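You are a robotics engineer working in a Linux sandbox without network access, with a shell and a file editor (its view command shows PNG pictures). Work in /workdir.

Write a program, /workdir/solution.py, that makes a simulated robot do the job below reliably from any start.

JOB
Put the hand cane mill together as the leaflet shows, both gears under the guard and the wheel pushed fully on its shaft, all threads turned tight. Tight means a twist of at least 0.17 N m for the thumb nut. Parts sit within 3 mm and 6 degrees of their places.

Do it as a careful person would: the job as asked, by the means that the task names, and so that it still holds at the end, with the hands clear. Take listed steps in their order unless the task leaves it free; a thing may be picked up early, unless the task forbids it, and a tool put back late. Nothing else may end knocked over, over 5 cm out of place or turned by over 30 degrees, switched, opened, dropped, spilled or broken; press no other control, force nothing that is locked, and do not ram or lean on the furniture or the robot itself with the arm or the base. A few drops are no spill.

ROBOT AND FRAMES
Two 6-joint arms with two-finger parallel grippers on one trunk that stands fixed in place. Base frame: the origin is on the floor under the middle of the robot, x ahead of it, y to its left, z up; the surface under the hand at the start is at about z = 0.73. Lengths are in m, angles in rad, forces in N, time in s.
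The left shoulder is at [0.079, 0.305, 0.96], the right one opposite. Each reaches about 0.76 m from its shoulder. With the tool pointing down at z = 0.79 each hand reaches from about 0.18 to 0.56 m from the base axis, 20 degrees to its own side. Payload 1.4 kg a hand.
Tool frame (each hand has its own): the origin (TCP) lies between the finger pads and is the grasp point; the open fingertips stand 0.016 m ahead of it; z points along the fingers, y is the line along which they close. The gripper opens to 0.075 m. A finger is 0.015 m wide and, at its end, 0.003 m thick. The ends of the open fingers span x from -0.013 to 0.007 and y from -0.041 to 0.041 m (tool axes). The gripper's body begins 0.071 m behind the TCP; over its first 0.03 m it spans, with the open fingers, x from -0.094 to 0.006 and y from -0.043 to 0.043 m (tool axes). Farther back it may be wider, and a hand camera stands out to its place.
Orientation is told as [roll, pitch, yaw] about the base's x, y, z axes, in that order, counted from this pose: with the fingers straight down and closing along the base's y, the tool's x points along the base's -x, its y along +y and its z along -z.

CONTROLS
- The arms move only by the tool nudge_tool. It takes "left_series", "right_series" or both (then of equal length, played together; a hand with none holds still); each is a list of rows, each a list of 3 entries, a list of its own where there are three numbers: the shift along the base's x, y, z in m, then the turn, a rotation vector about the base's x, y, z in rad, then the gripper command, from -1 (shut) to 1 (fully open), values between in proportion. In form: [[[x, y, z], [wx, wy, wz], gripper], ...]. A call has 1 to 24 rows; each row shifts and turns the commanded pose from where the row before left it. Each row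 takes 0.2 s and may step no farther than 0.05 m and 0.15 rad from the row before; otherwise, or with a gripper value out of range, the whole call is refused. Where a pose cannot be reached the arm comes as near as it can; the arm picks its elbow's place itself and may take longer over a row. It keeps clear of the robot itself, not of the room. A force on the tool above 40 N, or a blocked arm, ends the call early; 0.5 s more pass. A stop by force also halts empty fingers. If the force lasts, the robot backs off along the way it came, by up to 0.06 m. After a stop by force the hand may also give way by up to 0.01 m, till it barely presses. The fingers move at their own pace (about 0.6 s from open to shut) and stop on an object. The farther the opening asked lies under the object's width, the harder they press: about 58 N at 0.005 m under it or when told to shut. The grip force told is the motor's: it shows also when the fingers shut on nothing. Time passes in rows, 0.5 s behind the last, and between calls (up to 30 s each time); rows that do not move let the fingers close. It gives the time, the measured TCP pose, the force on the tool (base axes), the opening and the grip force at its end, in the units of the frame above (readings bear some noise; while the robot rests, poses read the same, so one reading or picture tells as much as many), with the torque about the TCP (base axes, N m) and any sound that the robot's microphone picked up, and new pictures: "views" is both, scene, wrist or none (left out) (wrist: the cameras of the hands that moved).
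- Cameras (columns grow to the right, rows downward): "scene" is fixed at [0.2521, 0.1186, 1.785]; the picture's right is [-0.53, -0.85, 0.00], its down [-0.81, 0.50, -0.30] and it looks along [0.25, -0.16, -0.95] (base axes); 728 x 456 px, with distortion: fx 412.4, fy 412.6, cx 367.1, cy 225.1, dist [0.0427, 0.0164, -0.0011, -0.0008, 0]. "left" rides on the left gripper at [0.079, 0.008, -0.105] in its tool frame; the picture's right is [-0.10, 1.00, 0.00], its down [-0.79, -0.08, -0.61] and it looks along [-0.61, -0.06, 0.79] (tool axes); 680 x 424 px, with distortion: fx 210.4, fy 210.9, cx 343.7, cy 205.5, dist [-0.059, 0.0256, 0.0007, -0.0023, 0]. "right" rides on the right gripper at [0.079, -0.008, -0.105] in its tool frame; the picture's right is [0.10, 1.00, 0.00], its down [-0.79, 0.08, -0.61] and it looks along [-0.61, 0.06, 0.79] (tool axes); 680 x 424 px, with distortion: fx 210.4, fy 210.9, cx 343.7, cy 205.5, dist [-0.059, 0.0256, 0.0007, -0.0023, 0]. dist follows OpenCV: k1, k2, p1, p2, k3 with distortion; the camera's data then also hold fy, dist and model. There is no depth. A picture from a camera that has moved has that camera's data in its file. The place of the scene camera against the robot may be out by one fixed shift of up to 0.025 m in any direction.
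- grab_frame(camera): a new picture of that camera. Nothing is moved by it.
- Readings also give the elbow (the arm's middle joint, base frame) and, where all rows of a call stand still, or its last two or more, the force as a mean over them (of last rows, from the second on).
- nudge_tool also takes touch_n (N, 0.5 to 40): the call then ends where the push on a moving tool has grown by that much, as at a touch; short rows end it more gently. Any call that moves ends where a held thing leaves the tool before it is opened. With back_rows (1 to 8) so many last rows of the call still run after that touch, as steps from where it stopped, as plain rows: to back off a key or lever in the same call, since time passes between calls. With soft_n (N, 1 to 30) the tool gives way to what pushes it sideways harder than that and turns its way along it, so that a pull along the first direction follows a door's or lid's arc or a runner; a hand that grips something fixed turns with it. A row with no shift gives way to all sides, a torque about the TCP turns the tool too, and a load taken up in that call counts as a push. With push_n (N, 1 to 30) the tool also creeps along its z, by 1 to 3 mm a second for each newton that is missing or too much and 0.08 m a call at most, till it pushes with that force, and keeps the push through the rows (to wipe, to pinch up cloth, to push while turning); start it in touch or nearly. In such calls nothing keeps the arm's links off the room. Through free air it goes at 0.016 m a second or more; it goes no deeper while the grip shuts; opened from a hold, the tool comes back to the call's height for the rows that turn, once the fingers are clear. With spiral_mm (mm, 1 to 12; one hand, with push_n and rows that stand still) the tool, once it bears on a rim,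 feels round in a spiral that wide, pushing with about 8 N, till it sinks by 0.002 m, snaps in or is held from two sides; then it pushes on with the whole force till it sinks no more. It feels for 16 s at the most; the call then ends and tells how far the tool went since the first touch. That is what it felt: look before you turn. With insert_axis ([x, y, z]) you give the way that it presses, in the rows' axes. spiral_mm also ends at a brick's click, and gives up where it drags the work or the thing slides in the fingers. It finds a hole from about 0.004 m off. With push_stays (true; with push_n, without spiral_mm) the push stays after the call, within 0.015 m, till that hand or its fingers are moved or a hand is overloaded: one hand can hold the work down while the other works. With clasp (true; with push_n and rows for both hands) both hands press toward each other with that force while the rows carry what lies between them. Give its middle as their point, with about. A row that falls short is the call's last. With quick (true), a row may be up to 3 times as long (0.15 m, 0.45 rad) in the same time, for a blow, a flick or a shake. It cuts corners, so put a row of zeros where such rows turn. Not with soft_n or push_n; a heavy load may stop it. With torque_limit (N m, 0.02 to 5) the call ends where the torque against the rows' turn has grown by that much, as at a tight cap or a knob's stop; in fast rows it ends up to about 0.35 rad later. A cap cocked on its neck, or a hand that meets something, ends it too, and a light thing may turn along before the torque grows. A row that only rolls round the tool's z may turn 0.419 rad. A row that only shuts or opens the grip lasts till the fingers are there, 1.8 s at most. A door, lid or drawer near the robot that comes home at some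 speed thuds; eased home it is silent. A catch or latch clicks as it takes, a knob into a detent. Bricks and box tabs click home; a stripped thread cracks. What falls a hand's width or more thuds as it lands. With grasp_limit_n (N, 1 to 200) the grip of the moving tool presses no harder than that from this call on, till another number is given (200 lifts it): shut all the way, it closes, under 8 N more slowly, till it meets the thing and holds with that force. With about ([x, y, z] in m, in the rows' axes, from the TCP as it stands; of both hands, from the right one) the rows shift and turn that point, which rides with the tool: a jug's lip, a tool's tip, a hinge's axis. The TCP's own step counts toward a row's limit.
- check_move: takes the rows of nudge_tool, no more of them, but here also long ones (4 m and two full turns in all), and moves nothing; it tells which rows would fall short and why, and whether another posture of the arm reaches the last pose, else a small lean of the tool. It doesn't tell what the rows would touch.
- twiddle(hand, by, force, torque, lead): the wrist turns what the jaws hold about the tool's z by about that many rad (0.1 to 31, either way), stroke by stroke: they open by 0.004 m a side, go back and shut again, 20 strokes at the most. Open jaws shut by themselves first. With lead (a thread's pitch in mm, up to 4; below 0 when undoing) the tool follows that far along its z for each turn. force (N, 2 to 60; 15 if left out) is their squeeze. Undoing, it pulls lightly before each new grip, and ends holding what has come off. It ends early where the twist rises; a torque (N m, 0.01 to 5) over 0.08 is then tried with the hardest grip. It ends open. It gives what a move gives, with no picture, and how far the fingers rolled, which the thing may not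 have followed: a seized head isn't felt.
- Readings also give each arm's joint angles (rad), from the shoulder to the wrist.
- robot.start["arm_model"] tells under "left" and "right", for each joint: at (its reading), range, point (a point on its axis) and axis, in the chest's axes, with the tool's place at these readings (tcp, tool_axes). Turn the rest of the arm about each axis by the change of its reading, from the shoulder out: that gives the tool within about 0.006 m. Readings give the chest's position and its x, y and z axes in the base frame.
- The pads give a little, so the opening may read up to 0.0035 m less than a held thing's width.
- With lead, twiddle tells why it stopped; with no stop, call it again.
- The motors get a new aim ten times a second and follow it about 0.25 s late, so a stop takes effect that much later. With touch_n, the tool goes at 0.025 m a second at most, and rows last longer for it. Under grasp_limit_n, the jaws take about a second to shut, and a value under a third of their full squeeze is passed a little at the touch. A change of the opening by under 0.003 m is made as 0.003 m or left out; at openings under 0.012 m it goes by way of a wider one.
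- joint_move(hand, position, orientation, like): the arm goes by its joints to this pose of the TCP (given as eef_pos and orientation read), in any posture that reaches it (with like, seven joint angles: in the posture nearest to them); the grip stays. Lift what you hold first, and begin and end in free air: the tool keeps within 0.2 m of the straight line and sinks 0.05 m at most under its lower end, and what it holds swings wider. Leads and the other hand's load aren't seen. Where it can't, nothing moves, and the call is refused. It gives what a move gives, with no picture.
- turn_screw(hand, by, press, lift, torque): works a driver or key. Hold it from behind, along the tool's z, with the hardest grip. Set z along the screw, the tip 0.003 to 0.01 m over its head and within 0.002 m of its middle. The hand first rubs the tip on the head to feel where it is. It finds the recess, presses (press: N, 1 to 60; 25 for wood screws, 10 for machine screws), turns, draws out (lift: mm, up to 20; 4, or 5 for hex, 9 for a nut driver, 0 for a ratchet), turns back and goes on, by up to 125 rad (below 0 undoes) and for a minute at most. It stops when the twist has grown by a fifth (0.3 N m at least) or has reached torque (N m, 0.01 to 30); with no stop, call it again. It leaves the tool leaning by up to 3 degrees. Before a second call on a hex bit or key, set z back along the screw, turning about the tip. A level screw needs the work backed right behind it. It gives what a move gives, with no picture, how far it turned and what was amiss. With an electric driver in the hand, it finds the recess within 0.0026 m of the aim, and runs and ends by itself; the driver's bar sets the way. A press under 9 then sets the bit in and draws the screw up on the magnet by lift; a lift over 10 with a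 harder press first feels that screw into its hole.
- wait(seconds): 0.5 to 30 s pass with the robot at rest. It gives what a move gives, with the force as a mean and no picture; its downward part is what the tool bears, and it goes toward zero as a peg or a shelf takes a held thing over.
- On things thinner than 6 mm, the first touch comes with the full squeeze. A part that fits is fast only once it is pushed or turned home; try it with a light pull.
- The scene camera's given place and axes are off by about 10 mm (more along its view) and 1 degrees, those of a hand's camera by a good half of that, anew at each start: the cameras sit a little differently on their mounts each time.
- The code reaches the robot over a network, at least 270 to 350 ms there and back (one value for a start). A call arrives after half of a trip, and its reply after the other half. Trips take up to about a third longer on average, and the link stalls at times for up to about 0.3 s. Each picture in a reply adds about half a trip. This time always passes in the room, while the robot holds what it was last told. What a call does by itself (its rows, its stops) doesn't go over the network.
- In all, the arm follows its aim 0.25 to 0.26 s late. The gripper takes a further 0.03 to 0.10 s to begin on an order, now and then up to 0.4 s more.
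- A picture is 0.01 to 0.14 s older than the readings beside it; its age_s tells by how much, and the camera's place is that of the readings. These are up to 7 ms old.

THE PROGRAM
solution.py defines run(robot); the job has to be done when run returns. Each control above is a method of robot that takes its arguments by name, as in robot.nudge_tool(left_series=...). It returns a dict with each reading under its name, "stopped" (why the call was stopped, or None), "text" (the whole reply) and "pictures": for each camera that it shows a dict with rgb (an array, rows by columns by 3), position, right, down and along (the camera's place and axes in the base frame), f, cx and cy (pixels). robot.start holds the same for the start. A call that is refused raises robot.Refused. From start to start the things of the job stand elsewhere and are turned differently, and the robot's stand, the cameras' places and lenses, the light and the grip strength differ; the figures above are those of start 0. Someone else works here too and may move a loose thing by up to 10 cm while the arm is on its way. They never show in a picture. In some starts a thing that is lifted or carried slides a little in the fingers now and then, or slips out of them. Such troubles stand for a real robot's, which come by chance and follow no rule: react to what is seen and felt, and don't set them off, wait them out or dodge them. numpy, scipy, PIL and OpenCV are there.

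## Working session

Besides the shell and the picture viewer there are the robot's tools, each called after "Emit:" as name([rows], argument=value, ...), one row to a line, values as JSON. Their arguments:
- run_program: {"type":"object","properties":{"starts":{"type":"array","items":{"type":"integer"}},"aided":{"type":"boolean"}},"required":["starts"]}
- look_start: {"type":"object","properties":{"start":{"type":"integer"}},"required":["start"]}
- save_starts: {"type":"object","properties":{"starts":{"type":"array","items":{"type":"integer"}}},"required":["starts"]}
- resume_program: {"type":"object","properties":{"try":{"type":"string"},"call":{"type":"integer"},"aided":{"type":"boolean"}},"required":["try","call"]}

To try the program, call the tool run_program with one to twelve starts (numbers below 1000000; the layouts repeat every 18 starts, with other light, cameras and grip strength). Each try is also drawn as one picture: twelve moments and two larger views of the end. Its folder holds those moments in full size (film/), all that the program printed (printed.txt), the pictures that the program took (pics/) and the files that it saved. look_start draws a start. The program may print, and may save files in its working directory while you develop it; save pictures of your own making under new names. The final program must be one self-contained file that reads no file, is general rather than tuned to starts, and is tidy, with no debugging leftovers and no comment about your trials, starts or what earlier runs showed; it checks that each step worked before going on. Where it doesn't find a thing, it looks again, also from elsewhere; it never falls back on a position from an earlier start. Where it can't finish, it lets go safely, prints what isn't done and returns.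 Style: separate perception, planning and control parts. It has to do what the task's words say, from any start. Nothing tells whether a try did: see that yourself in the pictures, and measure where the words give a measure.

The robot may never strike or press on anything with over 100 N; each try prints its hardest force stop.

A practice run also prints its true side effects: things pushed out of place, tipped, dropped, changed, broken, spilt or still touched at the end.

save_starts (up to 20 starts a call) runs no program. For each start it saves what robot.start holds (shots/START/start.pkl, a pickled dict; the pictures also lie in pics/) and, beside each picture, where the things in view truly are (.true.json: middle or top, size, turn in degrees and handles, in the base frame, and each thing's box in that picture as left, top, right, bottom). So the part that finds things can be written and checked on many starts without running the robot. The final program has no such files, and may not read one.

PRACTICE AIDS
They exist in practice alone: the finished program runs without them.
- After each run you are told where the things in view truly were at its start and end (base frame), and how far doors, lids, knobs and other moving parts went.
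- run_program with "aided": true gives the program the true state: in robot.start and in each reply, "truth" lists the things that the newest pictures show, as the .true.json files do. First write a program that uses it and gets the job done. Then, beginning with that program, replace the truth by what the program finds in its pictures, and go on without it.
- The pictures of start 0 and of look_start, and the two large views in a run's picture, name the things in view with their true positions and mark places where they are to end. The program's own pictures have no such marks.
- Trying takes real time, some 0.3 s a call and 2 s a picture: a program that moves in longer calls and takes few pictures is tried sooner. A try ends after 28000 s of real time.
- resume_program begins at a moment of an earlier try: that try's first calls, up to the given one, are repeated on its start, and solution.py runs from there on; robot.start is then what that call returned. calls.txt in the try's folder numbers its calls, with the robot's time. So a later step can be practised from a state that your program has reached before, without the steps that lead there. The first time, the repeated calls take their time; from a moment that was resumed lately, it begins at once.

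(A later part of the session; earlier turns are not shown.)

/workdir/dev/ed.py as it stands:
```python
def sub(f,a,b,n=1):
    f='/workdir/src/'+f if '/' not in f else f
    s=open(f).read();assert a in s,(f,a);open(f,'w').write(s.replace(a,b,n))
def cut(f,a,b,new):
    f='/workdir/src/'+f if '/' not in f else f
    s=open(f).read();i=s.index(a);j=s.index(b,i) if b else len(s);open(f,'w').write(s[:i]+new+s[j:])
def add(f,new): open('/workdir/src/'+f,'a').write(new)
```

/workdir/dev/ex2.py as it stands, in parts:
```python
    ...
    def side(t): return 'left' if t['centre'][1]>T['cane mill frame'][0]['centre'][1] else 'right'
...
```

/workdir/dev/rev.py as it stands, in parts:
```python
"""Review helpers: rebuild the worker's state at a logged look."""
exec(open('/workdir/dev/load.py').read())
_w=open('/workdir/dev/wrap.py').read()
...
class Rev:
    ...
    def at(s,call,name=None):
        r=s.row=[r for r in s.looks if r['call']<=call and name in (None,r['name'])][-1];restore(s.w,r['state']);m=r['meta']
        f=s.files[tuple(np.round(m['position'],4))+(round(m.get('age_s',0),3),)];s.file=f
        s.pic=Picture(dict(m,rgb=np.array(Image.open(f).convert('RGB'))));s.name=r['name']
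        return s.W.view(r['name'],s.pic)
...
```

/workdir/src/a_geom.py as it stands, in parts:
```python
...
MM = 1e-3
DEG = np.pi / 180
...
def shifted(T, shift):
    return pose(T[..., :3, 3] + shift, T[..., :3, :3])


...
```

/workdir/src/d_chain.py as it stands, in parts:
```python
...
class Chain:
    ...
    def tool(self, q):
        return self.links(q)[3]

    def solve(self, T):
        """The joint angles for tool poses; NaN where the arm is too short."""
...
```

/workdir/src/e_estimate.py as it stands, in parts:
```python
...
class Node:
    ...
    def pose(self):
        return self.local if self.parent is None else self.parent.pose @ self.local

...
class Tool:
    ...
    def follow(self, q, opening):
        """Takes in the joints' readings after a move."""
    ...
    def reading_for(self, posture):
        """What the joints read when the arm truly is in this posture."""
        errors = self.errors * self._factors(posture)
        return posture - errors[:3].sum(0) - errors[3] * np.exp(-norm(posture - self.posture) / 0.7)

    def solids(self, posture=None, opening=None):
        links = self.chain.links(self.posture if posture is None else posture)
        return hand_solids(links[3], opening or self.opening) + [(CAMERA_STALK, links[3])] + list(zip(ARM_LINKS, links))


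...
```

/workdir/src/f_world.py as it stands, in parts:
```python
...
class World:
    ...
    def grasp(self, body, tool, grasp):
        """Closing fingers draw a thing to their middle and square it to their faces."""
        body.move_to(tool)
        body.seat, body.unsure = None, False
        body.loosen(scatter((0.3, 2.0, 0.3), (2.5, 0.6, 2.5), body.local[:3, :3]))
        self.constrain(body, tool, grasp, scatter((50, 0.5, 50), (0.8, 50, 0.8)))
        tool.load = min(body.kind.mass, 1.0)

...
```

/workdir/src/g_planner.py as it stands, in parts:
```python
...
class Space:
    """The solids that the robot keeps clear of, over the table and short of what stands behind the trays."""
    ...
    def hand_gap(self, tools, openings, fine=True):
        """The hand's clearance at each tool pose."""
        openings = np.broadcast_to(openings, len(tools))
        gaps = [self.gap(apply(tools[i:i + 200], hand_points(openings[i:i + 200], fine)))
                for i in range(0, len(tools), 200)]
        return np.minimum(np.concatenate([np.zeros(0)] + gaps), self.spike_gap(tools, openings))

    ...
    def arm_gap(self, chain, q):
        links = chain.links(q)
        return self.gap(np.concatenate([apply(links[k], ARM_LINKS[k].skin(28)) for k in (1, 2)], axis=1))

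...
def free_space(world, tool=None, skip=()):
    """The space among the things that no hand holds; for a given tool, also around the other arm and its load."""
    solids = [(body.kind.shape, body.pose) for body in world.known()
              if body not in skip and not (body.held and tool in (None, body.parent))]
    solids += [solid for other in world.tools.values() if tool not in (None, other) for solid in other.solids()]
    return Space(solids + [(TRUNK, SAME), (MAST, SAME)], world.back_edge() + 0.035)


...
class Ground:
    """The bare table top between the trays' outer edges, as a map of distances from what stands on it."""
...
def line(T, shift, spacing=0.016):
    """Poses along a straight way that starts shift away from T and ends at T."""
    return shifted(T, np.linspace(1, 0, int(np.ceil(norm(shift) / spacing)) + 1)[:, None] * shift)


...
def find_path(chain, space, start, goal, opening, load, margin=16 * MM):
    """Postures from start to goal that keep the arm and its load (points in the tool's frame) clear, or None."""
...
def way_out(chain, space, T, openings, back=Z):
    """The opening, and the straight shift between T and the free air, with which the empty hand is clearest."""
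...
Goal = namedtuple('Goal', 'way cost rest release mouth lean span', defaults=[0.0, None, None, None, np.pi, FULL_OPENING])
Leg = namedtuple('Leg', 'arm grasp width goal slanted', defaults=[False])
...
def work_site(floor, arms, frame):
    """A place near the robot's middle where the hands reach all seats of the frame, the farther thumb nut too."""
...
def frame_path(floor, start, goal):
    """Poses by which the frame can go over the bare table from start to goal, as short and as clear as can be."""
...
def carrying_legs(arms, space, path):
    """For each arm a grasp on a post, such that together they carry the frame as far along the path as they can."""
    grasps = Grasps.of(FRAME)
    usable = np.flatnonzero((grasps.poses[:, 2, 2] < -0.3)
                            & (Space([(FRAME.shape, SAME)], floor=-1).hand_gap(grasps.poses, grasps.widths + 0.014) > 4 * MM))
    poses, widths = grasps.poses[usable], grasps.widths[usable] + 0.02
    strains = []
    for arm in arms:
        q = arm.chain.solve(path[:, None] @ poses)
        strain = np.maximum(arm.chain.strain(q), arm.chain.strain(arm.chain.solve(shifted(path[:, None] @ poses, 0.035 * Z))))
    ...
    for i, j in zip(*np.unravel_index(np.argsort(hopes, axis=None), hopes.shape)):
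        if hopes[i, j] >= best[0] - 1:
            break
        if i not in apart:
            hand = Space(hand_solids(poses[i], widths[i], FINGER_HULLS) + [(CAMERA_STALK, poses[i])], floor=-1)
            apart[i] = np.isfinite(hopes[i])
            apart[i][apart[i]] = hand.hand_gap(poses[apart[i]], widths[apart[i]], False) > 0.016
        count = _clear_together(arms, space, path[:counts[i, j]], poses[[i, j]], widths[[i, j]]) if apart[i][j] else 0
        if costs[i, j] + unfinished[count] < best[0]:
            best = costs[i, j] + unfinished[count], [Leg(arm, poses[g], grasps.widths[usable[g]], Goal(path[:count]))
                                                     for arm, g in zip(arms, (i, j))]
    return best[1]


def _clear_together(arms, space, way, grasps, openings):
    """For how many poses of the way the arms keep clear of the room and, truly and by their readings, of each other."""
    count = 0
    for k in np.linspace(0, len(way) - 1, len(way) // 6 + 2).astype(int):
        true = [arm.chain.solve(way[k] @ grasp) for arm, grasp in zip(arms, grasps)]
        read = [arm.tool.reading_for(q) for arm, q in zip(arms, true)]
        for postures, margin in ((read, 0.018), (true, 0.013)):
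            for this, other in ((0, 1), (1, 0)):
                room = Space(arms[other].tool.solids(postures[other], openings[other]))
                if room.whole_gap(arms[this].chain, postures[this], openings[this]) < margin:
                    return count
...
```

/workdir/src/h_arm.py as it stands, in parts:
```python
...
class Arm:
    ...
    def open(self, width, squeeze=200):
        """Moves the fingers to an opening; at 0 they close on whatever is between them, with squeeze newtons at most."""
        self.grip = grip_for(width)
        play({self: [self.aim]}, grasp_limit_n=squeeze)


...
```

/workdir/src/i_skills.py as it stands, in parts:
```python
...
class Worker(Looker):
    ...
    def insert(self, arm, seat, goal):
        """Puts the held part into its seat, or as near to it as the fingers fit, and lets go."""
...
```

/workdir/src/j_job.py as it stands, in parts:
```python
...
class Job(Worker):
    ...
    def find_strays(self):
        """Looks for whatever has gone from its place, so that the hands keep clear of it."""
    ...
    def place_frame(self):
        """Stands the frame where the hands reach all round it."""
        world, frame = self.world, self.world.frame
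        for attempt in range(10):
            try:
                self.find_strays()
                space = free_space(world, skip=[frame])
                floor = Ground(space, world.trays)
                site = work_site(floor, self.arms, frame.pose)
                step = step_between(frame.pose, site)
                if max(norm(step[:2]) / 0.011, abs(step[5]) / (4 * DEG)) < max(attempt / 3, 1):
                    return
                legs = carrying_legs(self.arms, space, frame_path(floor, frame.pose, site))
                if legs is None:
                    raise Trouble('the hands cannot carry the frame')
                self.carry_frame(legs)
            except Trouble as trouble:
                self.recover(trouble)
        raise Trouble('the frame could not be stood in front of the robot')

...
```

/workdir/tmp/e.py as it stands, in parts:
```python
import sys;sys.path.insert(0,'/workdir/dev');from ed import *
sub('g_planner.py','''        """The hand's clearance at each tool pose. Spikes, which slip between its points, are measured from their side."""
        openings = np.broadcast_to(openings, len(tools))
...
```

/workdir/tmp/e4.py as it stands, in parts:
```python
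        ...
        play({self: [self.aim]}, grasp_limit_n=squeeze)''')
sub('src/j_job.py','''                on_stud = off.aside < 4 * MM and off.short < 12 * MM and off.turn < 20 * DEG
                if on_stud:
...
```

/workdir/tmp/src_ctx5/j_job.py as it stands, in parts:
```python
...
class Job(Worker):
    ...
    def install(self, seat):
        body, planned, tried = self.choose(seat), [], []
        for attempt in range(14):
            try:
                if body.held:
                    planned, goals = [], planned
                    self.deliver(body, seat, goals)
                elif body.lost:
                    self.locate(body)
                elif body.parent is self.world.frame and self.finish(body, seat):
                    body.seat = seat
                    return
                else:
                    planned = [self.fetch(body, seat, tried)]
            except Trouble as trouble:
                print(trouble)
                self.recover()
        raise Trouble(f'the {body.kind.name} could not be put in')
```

```bash
cd /workdir; python - <<'E'
import sys;sys.path.insert(0,'/workdir/dev')
from ed import *
sub('g_planner.py','''        if costs[i, j] + unfinished[count] < best[0]:
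            best = costs[i, j] + unfinished[count], [Leg(arm, poses[g], grasps.widths[usable[g]], Goal(path[:count]))
                                                     for arm, g in zip(arms, (i, j))]
    return best[1]
''','''        if costs[i, j] + unfinished[count] < best[0]:
            first, last = (_headroom(arms, T @ poses[[i, j]], widths[[i, j]]) for T in path[[0, count - 1]])
            if min(first.max(), last.max()) > 0.012:
                legs = [Leg(arm, poses[g], grasps.widths[usable[g]], Goal(path[:count])) for arm, g in zip(arms, (i, j))]
                best = costs[i, j] + unfinished[count], legs[::-1] if first[0] > first[1] + 2 * MM else legs
    return best[1]


def _headroom(arms, tools, openings):
    """For each hand, the clearance of its best way in or out while the other arm stays in place."""
    gaps = []
    for T, opening, other, place in zip(tools, openings, arms[::-1], tools[::-1]):
        room = Space(other.tool.solids(other.chain.solve(place), opening))
        gaps.append(max(room.hand_gap(line(T, 0.1 * back), opening, False).min() for back in (Z, -T[:3, 2])))
    return np.array(gaps)
''')
sub('g_planner.py','''    """For each arm a grasp on a post, such that together they carry the frame as far along the path as they can."""''',
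'''    """For each arm, in the order of taking hold, a grasp on a post; together they go as far along the path as can be."""''')
sub('j_job.py','''        for attempt in range(10):
            try:
                self.find_strays()
                space''','''        for attempt in range(14):
            try:
                self.find_strays()
                space''')
sub('j_job.py','max(attempt / 3, 1)','max(attempt / 3.5, 1)')
E
cat > tmp/v.py <<'E'
exec(open('/workdir/dev/rev.py').read())
np.set_printoptions(precision=1,suppress=True,linewidth=200)
import glob
runs=sys.argv[1:]
for run in runs:
  R=Rev(run)
  lines=[l.split() for l in open(R.dir+'/log.txt') if ' carry_frame' in l and 'TROUBLE' not in l and '->' not in l]
  for l in lines[:2]:
    R.at(int(l[0]));W=R.W;arms=R.w.arms;frame=W.frame
    for a in arms: a.tool.q=a.tool.reading_for(a.tool.home)
    space=free_space(W,skip=[frame]);floor=Ground(space,W.trays);site=work_site(floor,arms,frame.pose)
    t=time.time();path=frame_path(floor,frame.pose,site);legs=carrying_legs(arms,space,path);t=time.time()-t
    if legs is None: print(run,l[0],None);continue
    ok=[]
    for leg in legs:
        arm=leg.arm;T=frame.pose@leg.grasp;sp=free_space(W,arm.tool);op,out=way_out(arm.chain,sp,T,[.037,.030,.023])
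        p=find_path(arm.chain,sp,arm.tool.posture,arm.chain.solve(shifted(T,out)),op,np.zeros((0,3)));ok.append(p and len(p))
        arm.tool.q=arm.tool.reading_for(arm.chain.solve(T))
    print(run,l[0],[leg.arm.side for leg in legs],len(legs[0].goal.way),'/',len(path),ok,'%.1fs'%t,flush=True)
E
python tmp/v.py 031_start41 031_start42 031_start43 031_start51 031_start56 031_start58 031_start60 031_start63 031_start65; ls runs | tail -40 | tr '\n' ' '
```

```text
031_start41 23 ['left', 'right'] 20 / 53 [4, 3] 3.7s
031_start41 66 ['left', 'right'] 44 / 53 [8, 4] 3.6s
031_start42 26 ['right', 'left'] 39 / 53 [3, 3] 3.3s
031_start42 47 ['right', 'left'] 26 / 53 [None, 3] 2.2s
031_start43 25 ['left', 'right'] 53 / 53 [3, 3] 2.2s
031_start51 23 ['left', 'right'] 51 / 53 [3, 3] 3.8s
031_start51 63 ['left', 'right'] 53 / 53 [3, 2] 2.4s
031_start56 26 ['left', 'right'] 41 / 53 [3, 3] 4.3s
031_start56 64 ['left', 'right'] 47 / 53 [4, 3] 12.3s
031_start58 19 ['left', 'right'] 53 / 53 [4, 3] 1.9s
031_start60 37 ['right', 'left'] 32 / 53 [4, 3] 3.4s
031_start60 78 ['right', 'left'] 53 / 53 [3, None] 3.0s
031_start63 23 ['left', 'right'] 51 / 53 [3, 3] 2.3s
031_start65 24 ['left', 'right'] 16 / 53 [4, 3] 2.7s
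031_start65 61 ['left', 'right'] 27 / 53 [3, 4] 10.7s
023_start11 023_start13 023_start17 023_start19 023_start21 023_start22 023_start32 023_start6 024_start16 025_start17 026_start17 027_start17 028_start17 029_start22 029_start23 029_start25 029_start26 029_start27 029_start28 029_start30 029_start34 029_start37 030_start38 030_start39 030_start41 030_start42 030_start43 030_start50 030_start51 030_start54 030_start55 031_start41 031_start42 031_start43 031_start51 031_start56 031_start58 031_start60 031_start63 031_start65 
```

```bash
cd /workdir; cat > tmp/v.py <<'E'
exec(open('/workdir/dev/rev.py').read())
np.set_printoptions(precision=1,suppress=True,linewidth=200)
for run,call in (('031_start42',47),('031_start60',78),('031_start42',26)):
  R=Rev(run)
  for rep in range(5):
    R.at(call);W=R.W;arms=R.w.arms;frame=W.frame
    for a in arms: a.tool.q=a.tool.reading_for(a.tool.home)
    space=free_space(W,skip=[frame]);floor=Ground(space,W.trays);site=work_site(floor,arms,frame.pose)
    t=time.time();path=frame_path(floor,frame.pose,site);legs=carrying_legs(arms,space,path);t=time.time()-t
    if legs is None: print(run,None);continue
    ok=[]
    for leg in legs:
        arm=leg.arm;T=frame.pose@leg.grasp;sp=free_space(W,arm.tool);op,out=way_out(arm.chain,sp,T,[.037,.030,.023])
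        goal=arm.chain.solve(shifted(T,out))
        p=find_path(arm.chain,sp,arm.tool.posture,goal,op,np.zeros((0,3)));ok.append(p and len(p))
        if not p:
            print(arm.side,'op',op*1e3,'out',out*1e3,'goal',goal/DEG,'grasp',leg.grasp[:3,3]*1e3,T[:3,2]*100)
            for d in (Z,-T[:3,2]):
                tools=shifted(T,np.arange(0,0.15,0.008)[:,None]*d);q=arm.chain.solve(tools)
                print('hand',sp.hand_gap(tools,op)*1e3);print('arm',sp.arm_gap(arm.chain,q)*1e3); print('room',arm.chain.room(q).min(1)/DEG)
        arm.tool.q=arm.tool.reading_for(arm.chain.solve(T))
    print(run,[leg.arm.side for leg in legs],len(legs[0].goal.way),'/',len(path),ok,'%.1fs'%t,flush=True)
E
python tmp/v.py
```

```text
right op 37.0 out [ 0.  0. 48.] goal [-20.   43.2  65.9  47.   88.7  -2.9] grasp [-53.1 -21.9 117.5] [ 39.   11.7 -91.3]
hand [10.5 10.5 10.5 10.5 10.5 12.5 14.5 10.   4.3 -1.1 -3.9 -0.4 -0.9  0.2  1.3  2.4  5.9  9.3 12.8]
arm [ 9.9 11.4 13.  14.6 16.2 17.6 19.1 20.6 22.3 23.8 24.  24.  24.  24.  24.  24.  24.  24.  24. ]
room [48.9 47.9 46.8 45.4 43.8 42.2 40.5 38.8 37.1 35.3 33.4 31.5 29.5 27.5 25.3 22.7 19.5 15.8 11.4]
hand [ 10.5  10.5  10.5  10.5  10.5  12.7  13.4   6.3  -0.8  -1.9  -9.   -9.   -9.5  -8.1  -7.6  -9.4 -10.4  -7.3  -4.3]
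arm [ 9.9 12.7 14.1 15.6 17.6 19.8 22.2 24.  24.  24.  24.  24.  24.  24.  24.  24.  24.  24.  24. ]
room [48.9 49.2 48.4 47.6 46.7 45.8 44.8 43.8 42.8 41.8 40.7 39.6 38.4 37.3 36.1 34.8 33.6 32.3 31. ]
031_start42 ['right', 'left'] 28 / 53 [None, 3] 4.2s
right op 37.0 out [ 0.  0. 48.] goal [-20.   43.2  65.9  47.   88.7  -2.9] grasp [-53.1 -21.9 117.5] [ 39.   11.7 -91.3]
hand [10.5 10.5 10.5 10.5 10.5 12.5 14.5 10.   4.3 -1.1 -3.9 -0.4 -0.9  0.2  1.3  2.4  5.9  9.3 12.8]
arm [ 9.9 11.4 13.  14.6 16.2 17.6 19.1 20.6 22.3 23.8 24.  24.  24.  24.  24.  24.  24.  24.  24. ]
room [48.9 47.9 46.8 45.4 43.8 42.2 40.5 38.8 37.1 35.3 33.4 31.5 29.5 27.5 25.3 22.7 19.5 15.8 11.4]
hand [ 10.5  10.5  10.5  10.5  10.5  12.7  13.4   6.3  -0.8  -1.9  -9.   -9.   -9.5  -8.1  -7.6  -9.4 -10.4  -7.3  -4.3]
arm [ 9.9 12.7 14.1 15.6 17.6 19.8 22.2 24.  24.  24.  24.  24.  24.  24.  24.  24.  24.  24.  24. ]
room [48.9 49.2 48.4 47.6 46.7 45.8 44.8 43.8 42.8 41.8 40.7 39.6 38.4 37.3 36.1 34.8 33.6 32.3 31. ]
031_start42 ['right', 'left'] 27 / 53 [None, 3] 3.1s
right op 37.0 out [ 0.  0. 48.] goal [-20.   43.2  65.9  47.   88.7  -2.9] grasp [-53.1 -21.9 117.5] [ 39.   11.7 -91.3]
hand [10.5 10.5 10.5 10.5 10.5 12.5 14.5 10.   4.3 -1.1 -3.9 -0.4 -0.9  0.2  1.3  2.4  5.9  9.3 12.8]
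arm [ 9.9 11.4 13.  14.6 16.2 17.6 19.1 20.6 22.3 23.8 24.  24.  24.  24.  24.  24.  24.  24.  24. ]
room [48.9 47.9 46.8 45.4 43.8 42.2 40.5 38.8 37.1 35.3 33.4 31.5 29.5 27.5 25.3 22.7 19.5 15.8 11.4]
hand [ 10.5  10.5  10.5  10.5  10.5  12.7  13.4   6.3  -0.8  -1.9  -9.   -9.   -9.5  -8.1  -7.6  -9.4 -10.4  -7.3  -4.3]
arm [ 9.9 12.7 14.1 15.6 17.6 19.8 22.2 24.  24.  24.  24.  24.  24.  24.  24.  24.  24.  24.  24. ]
room [48.9 49.2 48.4 47.6 46.7 45.8 44.8 43.8 42.8 41.8 40.7 39.6 38.4 37.3 36.1 34.8 33.6 32.3 31. ]
031_start42 ['right', 'left'] 31 / 53 [None, 3] 2.6s
right op 37.0 out [ 0.  0. 48.] goal [-20.   43.2  65.9  47.   88.7  -2.9] grasp [-53.1 -21.9 117.5] [ 39.   11.7 -91.3]
hand [10.5 10.5 10.5 10.5 10.5 12.5 14.5 10.   4.3 -1.1 -3.9 -0.4 -0.9  0.2  1.3  2.4  5.9  9.3 12.8]
arm [ 9.9 11.4 13.  14.6 16.2 17.6 19.1 20.6 22.3 23.8 24.  24.  24.  24.  24.  24.  24.  24.  24. ]
room [48.9 47.9 46.8 45.4 43.8 42.2 40.5 38.8 37.1 35.3 33.4 31.5 29.5 27.5 25.3 22.7 19.5 15.8 11.4]
hand [ 10.5  10.5  10.5  10.5  10.5  12.7  13.4   6.3  -0.8  -1.9  -9.   -9.   -9.5  -8.1  -7.6  -9.4 -10.4  -7.3  -4.3]
arm [ 9.9 12.7 14.1 15.6 17.6 19.8 22.2 24.  24.  24.  24.  24.  24.  24.  24.  24.  24.  24.  24. ]
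room [48.9 49.2 48.4 47.6 46.7 45.8 44.8 43.8 42.8 41.8 40.7 39.6 38.4 37.3 36.1 34.8 33.6 32.3 31. ]
031_start42 ['right', 'left'] 33 / 53 [None, 3] 2.2s
right op 37.0 out [ 0.  0. 48.] goal [-20.   43.2  65.9  47.   88.7  -2.9] grasp [-53.1 -21.9 117.5] [ 39.   11.7 -91.3]
hand [10.5 10.5 10.5 10.5 10.5 12.5 14.5 10.   4.3 -1.1 -3.9 -0.4 -0.9  0.2  1.3  2.4  5.9  9.3 12.8]
arm [ 9.9 11.4 13.  14.6 16.2 17.6 19.1 20.6 22.3 23.8 24.  24.  24.  24.  24.  24.  24.  24.  24. ]
room [48.9 47.9 46.8 45.4 43.8 42.2 40.5 38.8 37.1 35.3 33.4 31.5 29.5 27.5 25.3 22.7 19.5 15.8 11.4]
hand [ 10.5  10.5  10.5  10.5  10.5  12.7  13.4   6.3  -0.8  -1.9  -9.   -9.   -9.5  -8.1  -7.6  -9.4 -10.4  -7.3  -4.3]
arm [ 9.9 12.7 14.1 15.6 17.6 19.8 22.2 24.  24.  24.  24.  24.  24.  24.  24.  24.  24.  24.  24. ]
room [48.9 49.2 48.4 47.6 46.7 45.8 44.8 43.8 42.8 41.8 40.7 39.6 38.4 37.3 36.1 34.8 33.6 32.3 31. ]
031_start42 ['right', 'left'] 27 / 53 [None, 3] 3.5s
left op 23.0 out [ 0.  0. 64.] goal [ 47.3  25.8  91.5  35.2  77.6 -22.3] grasp [-53.1  27.3 117.2] [ 14.9 -47.7 -86.6]
hand [ -6.2  -6.   -6.   -6.2  -6.   -4.6  -2.9  -3.   -2.3 -27.4 -27.  -27.3 -26.2 -27.4 -26.  -26.7 -25.  -22.9 -18.4]
arm [-23.9 -26.  -27.  -21.4 -18.1 -16.  -13.6 -11.2  -8.8  -5.6  -2.9 -12.2 -10.8 -13.  -13.6 -15.2  -9.7 -11.9 -12.9]
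room [59.2 57.6 56.  54.4 52.8 51.2 49.5 47.9 46.2 44.5 42.8 41.1 39.4 37.6 35.9 34.1 32.3 30.4 28.6]
hand [ -6.2  -6.   -5.9  -6.2  -5.2  -2.6  -8.7  -7.8  -6.4  -5.   -3.6  -2.2 -16.3 -16.3 -16.3 -16.3 -16.3 -16.3 -16.3]
arm [-23.9 -23.  -21.8 -20.3 -18.8 -17.1 -15.4 -13.7 -11.8  -4.5 -23.8 -22.8 -19.1 -13.7 -11.2 -12.7 -11.   -7.2  -3.3]
room [59.2 58.1 57.1 56.  54.9 53.7 52.5 51.3 50.1 48.8 47.5 46.1 44.8 43.4 42.  40.5 39.1 37.6 36.1]
031_start60 ['left', 'right'] 53 / 53 [None, 4] 2.9s
left op 23.0 out [ 0.  0. 64.] goal [ 47.3  25.8  91.5  35.2  77.6 -22.3] grasp [-53.1  27.3 117.2] [ 14.9 -47.7 -86.6]
hand [ -6.2  -6.   -6.   -6.2  -6.   -4.6  -2.9  -3.   -2.3 -27.4 -27.  -27.3 -26.2 -27.4 -26.  -26.7 -25.  -22.9 -18.4]
arm [-23.9 -26.  -27.  -21.4 -18.1 -16.  -13.6 -11.2  -8.8  -5.6  -2.9 -12.2 -10.8 -13.  -13.6 -15.2  -9.7 -11.9 -12.9]
room [59.2 57.6 56.  54.4 52.8 51.2 49.5 47.9 46.2 44.5 42.8 41.1 39.4 37.6 35.9 34.1 32.3 30.4 28.6]
hand [ -6.2  -6.   -5.9  -6.2  -5.2  -2.6  -8.7  -7.8  -6.4  -5.   -3.6  -2.2 -16.3 -16.3 -16.3 -16.3 -16.3 -16.3 -16.3]
arm [-23.9 -23.  -21.8 -20.3 -18.8 -17.1 -15.4 -13.7 -11.8  -4.5 -23.8 -22.8 -19.1 -13.7 -11.2 -12.7 -11.   -7.2  -3.3]
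room [59.2 58.1 57.1 56.  54.9 53.7 52.5 51.3 50.1 48.8 47.5 46.1 44.8 43.4 42.  40.5 39.1 37.6 36.1]
031_start60 ['left', 'right'] 53 / 53 [None, 4] 1.9s
left op 23.0 out [ 0.  0. 64.] goal [ 47.3  25.8  91.5  35.2  77.6 -22.3] grasp [-53.1  27.3 117.2] [ 14.9 -47.7 -86.6]
hand [ -6.2  -6.   -6.   -6.2  -6.   -4.6  -2.9  -3.   -2.3 -27.4 -27.  -27.3 -26.2 -27.4 -26.  -26.7 -25.  -22.9 -18.4]
arm [-23.9 -26.  -27.  -21.4 -18.1 -16.  -13.6 -11.2  -8.8  -5.6  -2.9 -12.2 -10.8 -13.  -13.6 -15.2  -9.7 -11.9 -12.9]
room [59.2 57.6 56.  54.4 52.8 51.2 49.5 47.9 46.2 44.5 42.8 41.1 39.4 37.6 35.9 34.1 32.3 30.4 28.6]
hand [ -6.2  -6.   -5.9  -6.2  -5.2  -2.6  -8.7  -7.8  -6.4  -5.   -3.6  -2.2 -16.3 -16.3 -16.3 -16.3 -16.3 -16.3 -16.3]
arm [-23.9 -23.  -21.8 -20.3 -18.8 -17.1 -15.4 -13.7 -11.8  -4.5 -23.8 -22.8 -19.1 -13.7 -11.2 -12.7 -11.   -7.2  -3.3]
room [59.2 58.1 57.1 56.  54.9 53.7 52.5 51.3 50.1 48.8 47.5 46.1 44.8 43.4 42.  40.5 39.1 37.6 36.1]
031_start60 ['left', 'right'] 53 / 53 [None, 3] 1.9s
left op 30.0 out [-5.6 18.  25.9] goal [ 45.   21.5 109.2  16.6  74.1 -23. ] grasp [-53.1  27.8 116.9] [ 17.5 -56.1 -80.9]
hand [ -6.   -6.   -5.   -5.5  -5.9  -5.7  -4.4  -2.7  -2.4 -26.8 -26.7 -27.  -25.6 -26.9 -25.4 -24.6 -22.8 -17.  -14.9]
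arm [-19.7 -21.2 -17.1 -16.6 -18.7 -20.4 -21.3 -14.   -6.4  -5.3  -7.4 -25.1  -3.6  -5.8  -8.   -6.1  -4.2  -5.6  -6.7]
room [68.1 67.3 65.7 64.1 62.4 60.8 59.1 57.4 55.7 54.  52.3 50.6 48.9 47.1 45.4 43.6 41.9 40.1 38.3]
hand [ -6.   -5.9  -5.   -2.5  -2.2  -9.   -4.7 -16.1 -16.2 -14.2 -18.5 -17.3 -15.7 -12.8 -12.8 -12.8 -12.8 -12.8 -12.8]
arm [-19.7 -17.5 -15.1 -11.6  -9.6  -7.6  -5.6  -3.5 -10.9  -6.7  -5.8  -1.6   2.6   4.    3.2   6.1  10.5  15.   19.5]
room [68.1 67.5 67.  65.9 64.8 63.7 62.5 61.3 60.  58.7 57.4 56.  54.6 53.2 51.8 50.3 48.8 47.2 45.7]
031_start60 ['right', 'left'] 53 / 53 [3, None] 1.9s
left op 23.0 out [ 0.  0. 64.] goal [ 47.3  25.8  91.5  35.2  77.6 -22.3] grasp [-53.1  27.3 117.2] [ 14.9 -47.7 -86.6]
hand [ -6.2  -6.   -6.   -6.2  -6.   -4.6  -2.9  -3.   -2.3 -27.4 -27.  -27.3 -26.2 -27.4 -26.  -26.7 -25.  -22.9 -18.4]
arm [-23.9 -26.  -27.  -21.4 -18.1 -16.  -13.6 -11.2  -8.8  -5.6  -2.9 -12.2 -10.8 -13.  -13.6 -15.2  -9.7 -11.9 -12.9]
room [59.2 57.6 56.  54.4 52.8 51.2 49.5 47.9 46.2 44.5 42.8 41.1 39.4 37.6 35.9 34.1 32.3 30.4 28.6]
hand [ -6.2  -6.   -5.9  -6.2  -5.2  -2.6  -8.7  -7.8  -6.4  -5.   -3.6  -2.2 -16.3 -16.3 -16.3 -16.3 -16.3 -16.3 -16.3]
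arm [-23.9 -23.  -21.8 -20.3 -18.8 -17.1 -15.4 -13.7 -11.8  -4.5 -23.8 -22.8 -19.1 -13.7 -11.2 -12.7 -11.   -7.2  -3.3]
room [59.2 58.1 57.1 56.  54.9 53.7 52.5 51.3 50.1 48.8 47.5 46.1 44.8 43.4 42.  40.5 39.1 37.6 36.1]
031_start60 ['left', 'right'] 53 / 53 [None, 3] 2.0s
031_start42 ['right', 'left'] 33 / 53 [4, 4] 2.1s
031_start42 ['right', 'left'] 36 / 53 [3, 4] 2.4s
031_start42 ['right', 'left'] 33 / 53 [4, 3] 2.5s
031_start42 ['right', 'left'] 33 / 53 [4, 4] 2.1s
031_start42 ['right', 'left'] 36 / 53 [3, 3] 3.8s
```

```bash
cd /workdir; sed -n 75,134p src/e_estimate.py
```

```text
    def move_to(self, parent):
        """Hands the node to another parent without moving it."""
        self.local, H = self.estimate.relation(parent, self)
        self.parent, P = parent, self.estimate.covariance
        P[self.rows] = H @ P
        P[:, self.rows] = P @ H.T


class Tool:
    """A hand's true pose. Each joint is off its reading by an offset, its give, its lash and a passing wobble."""
    DEVIATIONS = np.array([[0.5, 0.45, 0.55, 2.4, 2.4, 2.4], [0.05, 0.04, 0.06, 0.35, 0.35, 0.35],
                           [0.1, 0.2, 0.2, 0.3, 0.3, 0.3], [0.09, 0.07, 0.09, 0.2, 0.2, 0.25]]) * DEG

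    def __init__(self, estimate, chain):
        self.estimate, self.chain = estimate, chain
        self.errors = np.zeros((4, 6))
        self.rows = estimate.add(self, np.diag(self.DEVIATIONS.ravel() ** 2))
        self.q, self.load, self.opening = None, 0.0, FULL_OPENING
        outward = turns(Z, np.sign(chain.base[1, 3]) * 32 * DEG)
        self.home = chain.solve(pose(chain.base[:3, 3] * (1, 1, 0) + outward @ (0.25, 0, 0.97), outward @ TOOL_DOWN))

    def follow(self, q, opening):
        """Takes in the joints' readings after a move."""
        if self.q is not None:
            keep = np.exp(-norm(q - self.q) / 0.7)
            self.errors[3] *= keep
            wobble = slice(self.rows.stop - 6, self.rows.stop)
            self.estimate.fade(wobble, keep, np.diag(self.DEVIATIONS[3] ** 2 * (1 - keep ** 2)))
        self.q, self.opening, self.factors = q, opening, self._factors(q)
        self.absorb(np.zeros(24))

    def forget(self):
        self.estimate.fade(self.rows, 0.0, np.diag(self.DEVIATIONS.ravel() ** 2))
        self.absorb(-self.errors)

    def _factors(self, q):
        torque = self.chain.gravity(q, self.load)
        return np.array([np.ones(6), torque, np.tanh(torque / 0.05), np.ones(6)])

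    def absorb(self, change):
        self.errors = self.errors + change.reshape(4, 6)
        self.chain.adjust(self.errors[0])
        self.posture = self.q + (self.errors * self.factors).sum(0)
        self.pose = self.chain.tool(self.posture)

    def gradient(self):
        J, gauge = np.zeros((6, len(self.estimate.covariance))), self.chain.gauge + self.errors[0]
        J[:, self.rows] = np.tile(self.chain.jacobian(self.posture), 4) * self.factors.ravel()
        J[:3, self.rows][:, :6] -= self.pose[:3, :3].T @ self.chain.tool(gauge)[:3, :3] @ self.chain.jacobian(gauge)[:3]
        return J

    def reading_for(self, posture):
        """What the joints read when the arm truly is in this posture."""
        errors = self.errors * self._factors(posture)
        return posture - errors[:3].sum(0) - errors[3] * np.exp(-norm(posture - self.posture) / 0.7)

    def solids(self, posture=None, opening=None):
        links = self.chain.links(self.posture if posture is None else posture)
        return hand_solids(links[3], opening or self.opening) + [(CAMERA_STALK, links[3])] + list(zip(ARM_LINKS, links))
```

```bash
cd /workdir; cat > tmp/carry.py <<'E'
exec(open('/workdir/dev/rev.py').read())
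np.set_printoptions(precision=1,suppress=True,linewidth=200)
def put(a,q): a.tool.follow(a.tool.reading_for(q),.037)
for run in sys.argv[1:]:
  R=Rev(run)
  lines=[l.split() for l in open(R.dir+'/log.txt') if ' carry_frame' in l and 'TROUBLE' not in l and '->' not in l]
  res=[]
  for l in lines[:2]:
   for rep in range(2):
    R.at(int(l[0]));W=R.W;arms=R.w.arms;frame=W.frame
    for a in arms: put(a,a.tool.home)
    space=free_space(W,skip=[frame]);floor=Ground(space,W.trays);site=work_site(floor,arms,frame.pose)
    t=time.time();path=frame_path(floor,frame.pose,site);legs=carrying_legs(arms,space,path);t=time.time()-t
    if legs is None: res.append('NOLEGS');continue
    ok=[]
    for leg in legs:
        arm=leg.arm;T=frame.pose@leg.grasp;sp=free_space(W,arm.tool);op,out=way_out(arm.chain,sp,T,[.037,.030,.023])
        p=find_path(arm.chain,sp,arm.tool.posture,arm.chain.solve(shifted(T,out)),op,np.zeros((0,3)));ok.append(p and len(p))
        put(arm,arm.chain.solve(T))
    res.append('%s%d%s %.0fs'%(legs[0].arm.side[0],len(legs[0].goal.way),ok,t))
  print(run,' | '.join(res),flush=True)
E
(python tmp/carry.py 031_start41 031_start42 031_start43 031_start51 031_start56 031_start58 031_start60 031_start63 031_start65 > tmp/c1.txt &
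python tmp/carry.py 029_start26 029_start28 029_start30 029_start34 029_start37 030_start39 030_start50 030_start54 023_start13 023_start17 > tmp/c2.txt; wait); cat tmp/c1.txt tmp/c2.txt
```

```text
031_start41 l20[2, 4] 3s | l17[3, 2] 2s | l35[3, 3] 5s | l37[3, 4] 4s
031_start42 r26[3, None] 2s | r34[3, None] 2s | r28[3, None] 3s | r32[3, None] 2s
031_start43 l53[2, 3] 2s | l53[2, 3] 2s
031_start51 l51[3, 3] 3s | l51[3, 3] 4s | l53[3, 3] 2s | l53[3, 3] 2s
031_start56 l34[3, 3] 4s | l34[4, 3] 4s | l47[2, 3] 17s | l47[2, 3] 10s
031_start58 l53[3, 3] 1s | l53[3, 3] 1s
031_start60 r32[3, None] 4s | r33[3, None] 3s | l53[3, 2] 3s | r53[2, 3] 3s
031_start63 l51[3, 3] 3s | l50[3, 3] 3s
031_start65 r24[4, 2] 5s | l22[2, 3] 4s | l27[3, 3] 14s | l27[3, 2] 11s
029_start26 l47[3, 2] 8s | l47[3, 2] 6s | l53[2, 3] 2s | l53[2, 3] 2s
029_start28 l53[3, 3] 1s | l53[3, 3] 2s
029_start30 l29[3, 3] 12s | l27[3, 3] 15s | l41[3, 2] 6s | l41[4, 2] 5s
029_start34 l40[2, 3] 2s | l40[2, 3] 2s
029_start37 l53[3, 3] 4s | l53[3, 3] 3s
030_start39 r29[3, 3] 11s | r29[3, 3] 8s | l53[3, 2] 2s | l53[3, 2] 2s
030_start50 l41[3, 3] 6s | l41[3, 3] 6s | l53[2, 3] 2s | l53[2, 3] 2s
030_start54 l41[2, 3] 10s | l41[2, 3] 8s | l53[3, 2] 3s | l53[3, 2] 3s
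023_start13 l24[3, 3] 11s | l23[3, 3] 8s | l53[3, 2] 4s | l53[3, 2] 4s
023_start17 l29[2, 3] 4s | l27[2, 3] 4s | l53[3, 3] 5s | l53[3, 3] 5s
```

```bash
cd /workdir; for s in 41 43 51 58 60 63 65; do echo "== $s"; grep -E "TROUBLE|!!" runs/031_start$s/log.txt | sed -E 's/ +/ /g' | cut -c1-170 | head -24; done
```

```text
== 41
984 TROUBLE close_on the thumb nut is not where it was
984 TROUBLE pick the thumb nut is not where it was
984 TROUBLE fetch the thumb nut is not where it was
1074 TROUBLE locate the thumb nut is not to be found
== 43
284 TROUBLE _enter the half bearing does not go into its seat
290 TROUBLE insert the half bearing does not go into its seat
290 TROUBLE deliver the half bearing does not go into its seat
609 TROUBLE _enter the double bearing does not go into its seat
615 TROUBLE insert the double bearing does not go into its seat
615 TROUBLE deliver the double bearing does not go into its seat
== 51
356 !! nudge_tool stopped in row 5 (right hand): the held thing left the tool; the commanded pose is now the measured one [] 
356 TROUBLE pick a move ended early (stopped in row 5 (right hand): the held thing left the tool; the commanded pose is now the measured one)
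356 TROUBLE fetch a move ended early (stopped in row 5 (right hand): the held thing left the tool; the commanded pose is now the measured one)
551 TROUBLE close_on the half bearing is not where it was
551 TROUBLE pick the half bearing is not where it was
551 TROUBLE fetch the half bearing is not where it was
== 58
222 TROUBLE close_on the half bearing is not where it was
222 TROUBLE pick the half bearing is not where it was
222 TROUBLE fetch the half bearing is not where it was
638 !! nudge_tool stopped in row 5 (left hand): the held thing left the tool; the commanded pose is now the measured one [] 
638 TROUBLE pick a move ended early (stopped in row 5 (left hand): the held thing left the tool; the commanded pose is now the measured one)
638 TROUBLE fetch a move ended early (stopped in row 5 (left hand): the held thing left the tool; the commanded pose is now the measured one)
== 60
289 TROUBLE fetch there is no way to bring the juice pan to its seat
1270 TROUBLE close_on the right arm has not got where it was sent
1270 TROUBLE pick the right arm has not got where it was sent
1270 TROUBLE fetch the right arm has not got where it was sent
== 63
1174 TROUBLE pick the feed chute has slipped out
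1174 TROUBLE fetch the feed chute has slipped out
== 65
52 !! nudge_tool stopped in row 8 (right hand): the held thing left the tool; the commanded pose is now the measured one [] 
52 TROUBLE _lift_along a move ended early (stopped in row 8 (right hand): the held thing left the tool; the commanded pose is now the measured one)
61 TROUBLE carry_frame a move ended early (stopped in row 8 (right hand): the held thing left the tool; the commanded pose is now the measured one)
```

```bash
cd /workdir; cat > tmp/v.py <<'E'
exec(open('/workdir/dev/rev.py').read())
np.set_printoptions(precision=1,suppress=True,linewidth=200)
def put(a,q): a.tool.follow(a.tool.reading_for(q),.037)
for run,call in (('031_start42',26),):
  R=Rev(run)
  for rep in range(2):
    R.at(call);W=R.W;arms=R.w.arms;frame=W.frame
    for a in arms: put(a,a.tool.home)
    space=free_space(W,skip=[frame]);floor=Ground(space,W.trays);site=work_site(floor,arms,frame.pose)
    t=time.time();path=frame_path(floor,frame.pose,site);legs=carrying_legs(arms,space,path);t=time.time()-t
    ok=[]
    for leg in legs:
        arm=leg.arm;T=frame.pose@leg.grasp;sp=free_space(W,arm.tool);op,out=way_out(arm.chain,sp,T,[.037,.030,.023])
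        goal=arm.chain.solve(shifted(T,out))
        p=find_path(arm.chain,sp,arm.tool.posture,goal,op,np.zeros((0,3)));ok.append(p and len(p))
        print(arm.side,'op',op*1e3,'out',out*1e3,'goal',goal/DEG,'grasp',leg.grasp[:3,3]*1e3,T[:3,2]*100,T[:3,0]*100)
        if not p:
            for d in (Z,-T[:3,2],Y,-X):
                tools=shifted(T,out+np.arange(0,0.15,0.008)[:,None]*d);q=arm.chain.solve(tools)
                print('hand',sp.hand_gap(tools,op)*1e3);print('arm',sp.arm_gap(arm.chain,q)*1e3); print('room',arm.chain.room(q).min(1)/DEG)
        put(arm,arm.chain.solve(T))
    print(run,[leg.arm.side for leg in legs],len(legs[0].goal.way),'/',len(path),ok,'%.1fs'%t,flush=True)
E
python tmp/v.py
```

```text
right op 37.0 out [ 0.  0. 48.] goal [-20.   51.3  50.4  60.4  89.   -3. ] grasp [-53.1 -22.4 117.7] [ 29.6   8.9 -95.1] [-91.1 -27.4 -30.9]
left op 37.0 out [ 0.  0. 48.] goal [ 51.6  43.8  82.9  13.7 148.1  45.7] grasp [ 53.1  29.8 114.4] [ 87.5  26.3 -40.6] [-38.9 -11.7 -91.4]
hand [15.5 15.5 17.1 21.  21.  21.  21.  21.  21.  21.  19.2 18.9 18.5 18.4 18.3 18.2 17.9 18.  17.8]
arm [ 10.9   6.   -1.3  -6.1  -9.2 -12.3 -16.3 -23.7 -29.3 -32.4 -35.2 -32.6 -29.7 -24.3 -17.1 -12.9  -9.5  -2.6   4.6]
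room [33.4 33.4 33.4 33.4 33.4 33.4 33.4 33.4 33.4 33.4 33.4 33.4 33.4 33.4 33.4 33.4 33.4 33.4 33.4]
hand [15.5 15.5 17.  20.8 21.  21.  21.  21.  21.  21.  21.  21.  21.  21.  15.2  8.2  1.2 -4.1 -3.1]
arm [ 10.9   9.1   7.2   5.3   3.4   2.2   1.   -0.1  -1.2  -2.3  -3.3  -4.3  -5.3  -3.2  -5.7  -7.9 -10.1 -12.1 -14. ]
room [33.4 32.9 32.4 31.9 31.4 30.9 30.5 30.  29.6 29.1 28.7 28.3 28.  27.6 27.3 27.  26.7 26.5 26.2]
hand [15.5  7.8  0.2 -2.6  4.8 12.2 19.5 21.  21.  21.  21.  21.  21.  21.  21.  21.  21.  21.  21. ]
arm [10.9 15.6 18.  23.9 24.  24.  24.  24.  24.  24.  24.  24.  24.  24.  24.  24.  24.  24.  24. ]
room [33.4 33.8 34.2 34.6 35.1 35.5 36.  36.5 37.  37.5 38.1 38.6 39.2 39.9 40.5 41.2 41.9 42.6 43.3]
hand [ 15.5  13.2  12.1  14.9  19.7  21.   21.   21.   21.   21.   21.   21.   17.2   9.2   1.2  -6.8 -14.8 -22.8 -30.8]
arm [10.9 12.5 14.1 15.6 17.1 19.3 21.5 23.6 24.  24.  24.  22.6 19.  15.9 13.4 12.1 11.9  8.2  3.6]
room [33.4 33.  32.5 32.  31.5 31.1 30.6 30.2 29.7 29.3 28.8 28.4 28.  27.7 27.3 27.  26.7 26.4 26.2]
031_start42 ['right', 'left'] 29 / 53 [3, None] 3.7s
right op 37.0 out [ 0.  0. 48.] goal [-20.   51.3  50.4  60.4  89.   -3. ] grasp [-53.1 -22.4 117.7] [ 29.6   8.9 -95.1] [-91.1 -27.4 -30.9]
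left op 37.0 out [ 0.  0. 48.] goal [ 51.6  43.8  82.9  13.7 148.1  45.7] grasp [ 53.1  29.8 114.4] [ 87.5  26.3 -40.6] [-38.9 -11.7 -91.4]
hand [15.5 15.5 17.1 21.  21.  21.  21.  21.  21.  21.  19.2 18.9 18.5 18.4 18.3 18.2 17.9 18.  17.8]
arm [ 10.9   6.   -1.3  -6.1  -9.2 -12.3 -16.3 -23.7 -29.3 -32.4 -35.2 -32.6 -29.7 -24.3 -17.1 -12.9  -9.5  -2.6   4.6]
room [33.4 33.4 33.4 33.4 33.4 33.4 33.4 33.4 33.4 33.4 33.4 33.4 33.4 33.4 33.4 33.4 33.4 33.4 33.4]
hand [15.5 15.5 17.  20.8 21.  21.  21.  21.  21.  21.  21.  21.  21.  21.  15.2  8.2  1.2 -4.1 -3.1]
arm [ 10.9   9.1   7.2   5.3   3.4   2.2   1.   -0.1  -1.2  -2.3  -3.3  -4.3  -5.3  -3.2  -5.7  -7.9 -10.1 -12.1 -14. ]
room [33.4 32.9 32.4 31.9 31.4 30.9 30.5 30.  29.6 29.1 28.7 28.3 28.  27.6 27.3 27.  26.7 26.5 26.2]
hand [15.5  7.8  0.2 -2.6  4.8 12.2 19.5 21.  21.  21.  21.  21.  21.  21.  21.  21.  21.  21.  21. ]
arm [10.9 15.6 18.  23.9 24.  24.  24.  24.  24.  24.  24.  24.  24.  24.  24.  24.  24.  24.  24. ]
room [33.4 33.8 34.2 34.6 35.1 35.5 36.  36.5 37.  37.5 38.1 38.6 39.2 39.9 40.5 41.2 41.9 42.6 43.3]
hand [ 15.5  13.2  12.1  14.9  19.7  21.   21.   21.   21.   21.   21.   21.   17.2   9.2   1.2  -6.8 -14.8 -22.8 -30.8]
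arm [10.9 12.5 14.1 15.6 17.1 19.3 21.5 23.6 24.  24.  24.  22.6 19.  15.9 13.4 12.1 11.9  8.2  3.6]
room [33.4 33.  32.5 32.  31.5 31.1 30.6 30.2 29.7 29.3 28.8 28.4 28.  27.7 27.3 27.  26.7 26.4 26.2]
031_start42 ['right', 'left'] 32 / 53 [3, None] 3.2s
```

```bash
cd /workdir; python - <<'E'
import sys;sys.path.insert(0,'/workdir/dev')
from ed import *
sub('g_planner.py','''    """For each hand, the clearance of its best way in or out while the other arm stays in place."""
    gaps = []
    for T, opening, other, place in zip(tools, openings, arms[::-1], tools[::-1]):
        room = Space(other.tool.solids(other.chain.solve(place), opening))
        gaps.append(max(room.hand_gap(line(T, 0.1 * back), opening, False).min() for back in (Z, -T[:3, 2])))
    return np.array(gaps)
''','''    """For each arm, the clearance of its best way in or out while the other stays in place."""
    gaps = []
    for arm, T, opening, other, place in zip(arms, tools, openings, arms[::-1], tools[::-1]):
        room = Space(other.tool.solids(other.chain.solve(place), opening))
        gaps.append(max(np.nanmin([room.hand_gap(way, opening, False), room.arm_gap(arm.chain, arm.chain.solve(way))])
                        for way in (line(T, 0.12 * Z), line(T, -0.12 * T[:3, 2]))))
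    return np.array(gaps)
''')
E
(python tmp/carry.py 031_start41 031_start42 031_start43 031_start51 031_start56 031_start58 031_start60 031_start63 031_start65 > tmp/c1.txt &
python tmp/carry.py 029_start26 029_start28 029_start30 029_start34 029_start37 030_start39 030_start50 030_start54 023_start13 023_start17 > tmp/c2.txt; wait); cat tmp/c1.txt tmp/c2.txt
```

```text
031_start41 l20[2, 4] 4s | l17[3, 2] 2s | l35[3, 3] 6s | l37[3, 4] 6s
031_start42 r31[3, None] 4s | r34[3, None] 3s | r28[3, None] 3s | r32[3, None] 3s
031_start43 l53[2, 3] 2s | l53[2, 3] 2s
031_start51 l51[3, 3] 2s | l51[3, 3] 3s | l53[3, 3] 2s | l53[3, 3] 2s
031_start56 l34[3, 3] 4s | l34[4, 3] 3s | l47[2, 3] 15s | l47[2, 3] 11s
031_start58 l53[3, 3] 1s | l53[3, 3] 1s
031_start60 r26[3, None] 3s | r32[3, None] 2s | l53[3, 2] 3s | r53[2, 3] 3s
031_start63 l51[3, 3] 3s | l50[3, 3] 3s
031_start65 r24[4, 2] 4s | l22[2, 3] 4s | l27[3, 3] 14s | l27[3, 2] 13s
029_start26 l47[3, 2] 7s | l47[3, 2] 5s | l53[2, 3] 3s | l53[2, 3] 2s
029_start28 l53[3, 3] 1s | l53[3, 3] 2s
029_start30 l29[3, 3] 13s | l27[3, 3] 12s | l41[3, 2] 6s | l41[4, 2] 6s
029_start34 l40[2, 3] 3s | l40[2, 3] 3s
029_start37 l53[3, 3] 5s | l53[3, 3] 3s
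030_start39 r29[3, 3] 8s | r29[3, 3] 7s | l53[3, 2] 2s | l53[3, 2] 2s
030_start50 l41[3, 3] 6s | l41[3, 3] 6s | l53[2, 3] 2s | l53[2, 3] 2s
030_start54 l41[2, 3] 9s | l41[2, 3] 12s | l53[3, 2] 3s | l53[3, 2] 3s
023_start13 l24[3, 3] 13s | l23[3, 3] 11s | l53[3, 2] 5s | l53[3, 2] 5s
023_start17 l29[2, 3] 4s | l27[2, 3] 4s | l53[3, 3] 5s | l53[3, 3] 4s
```

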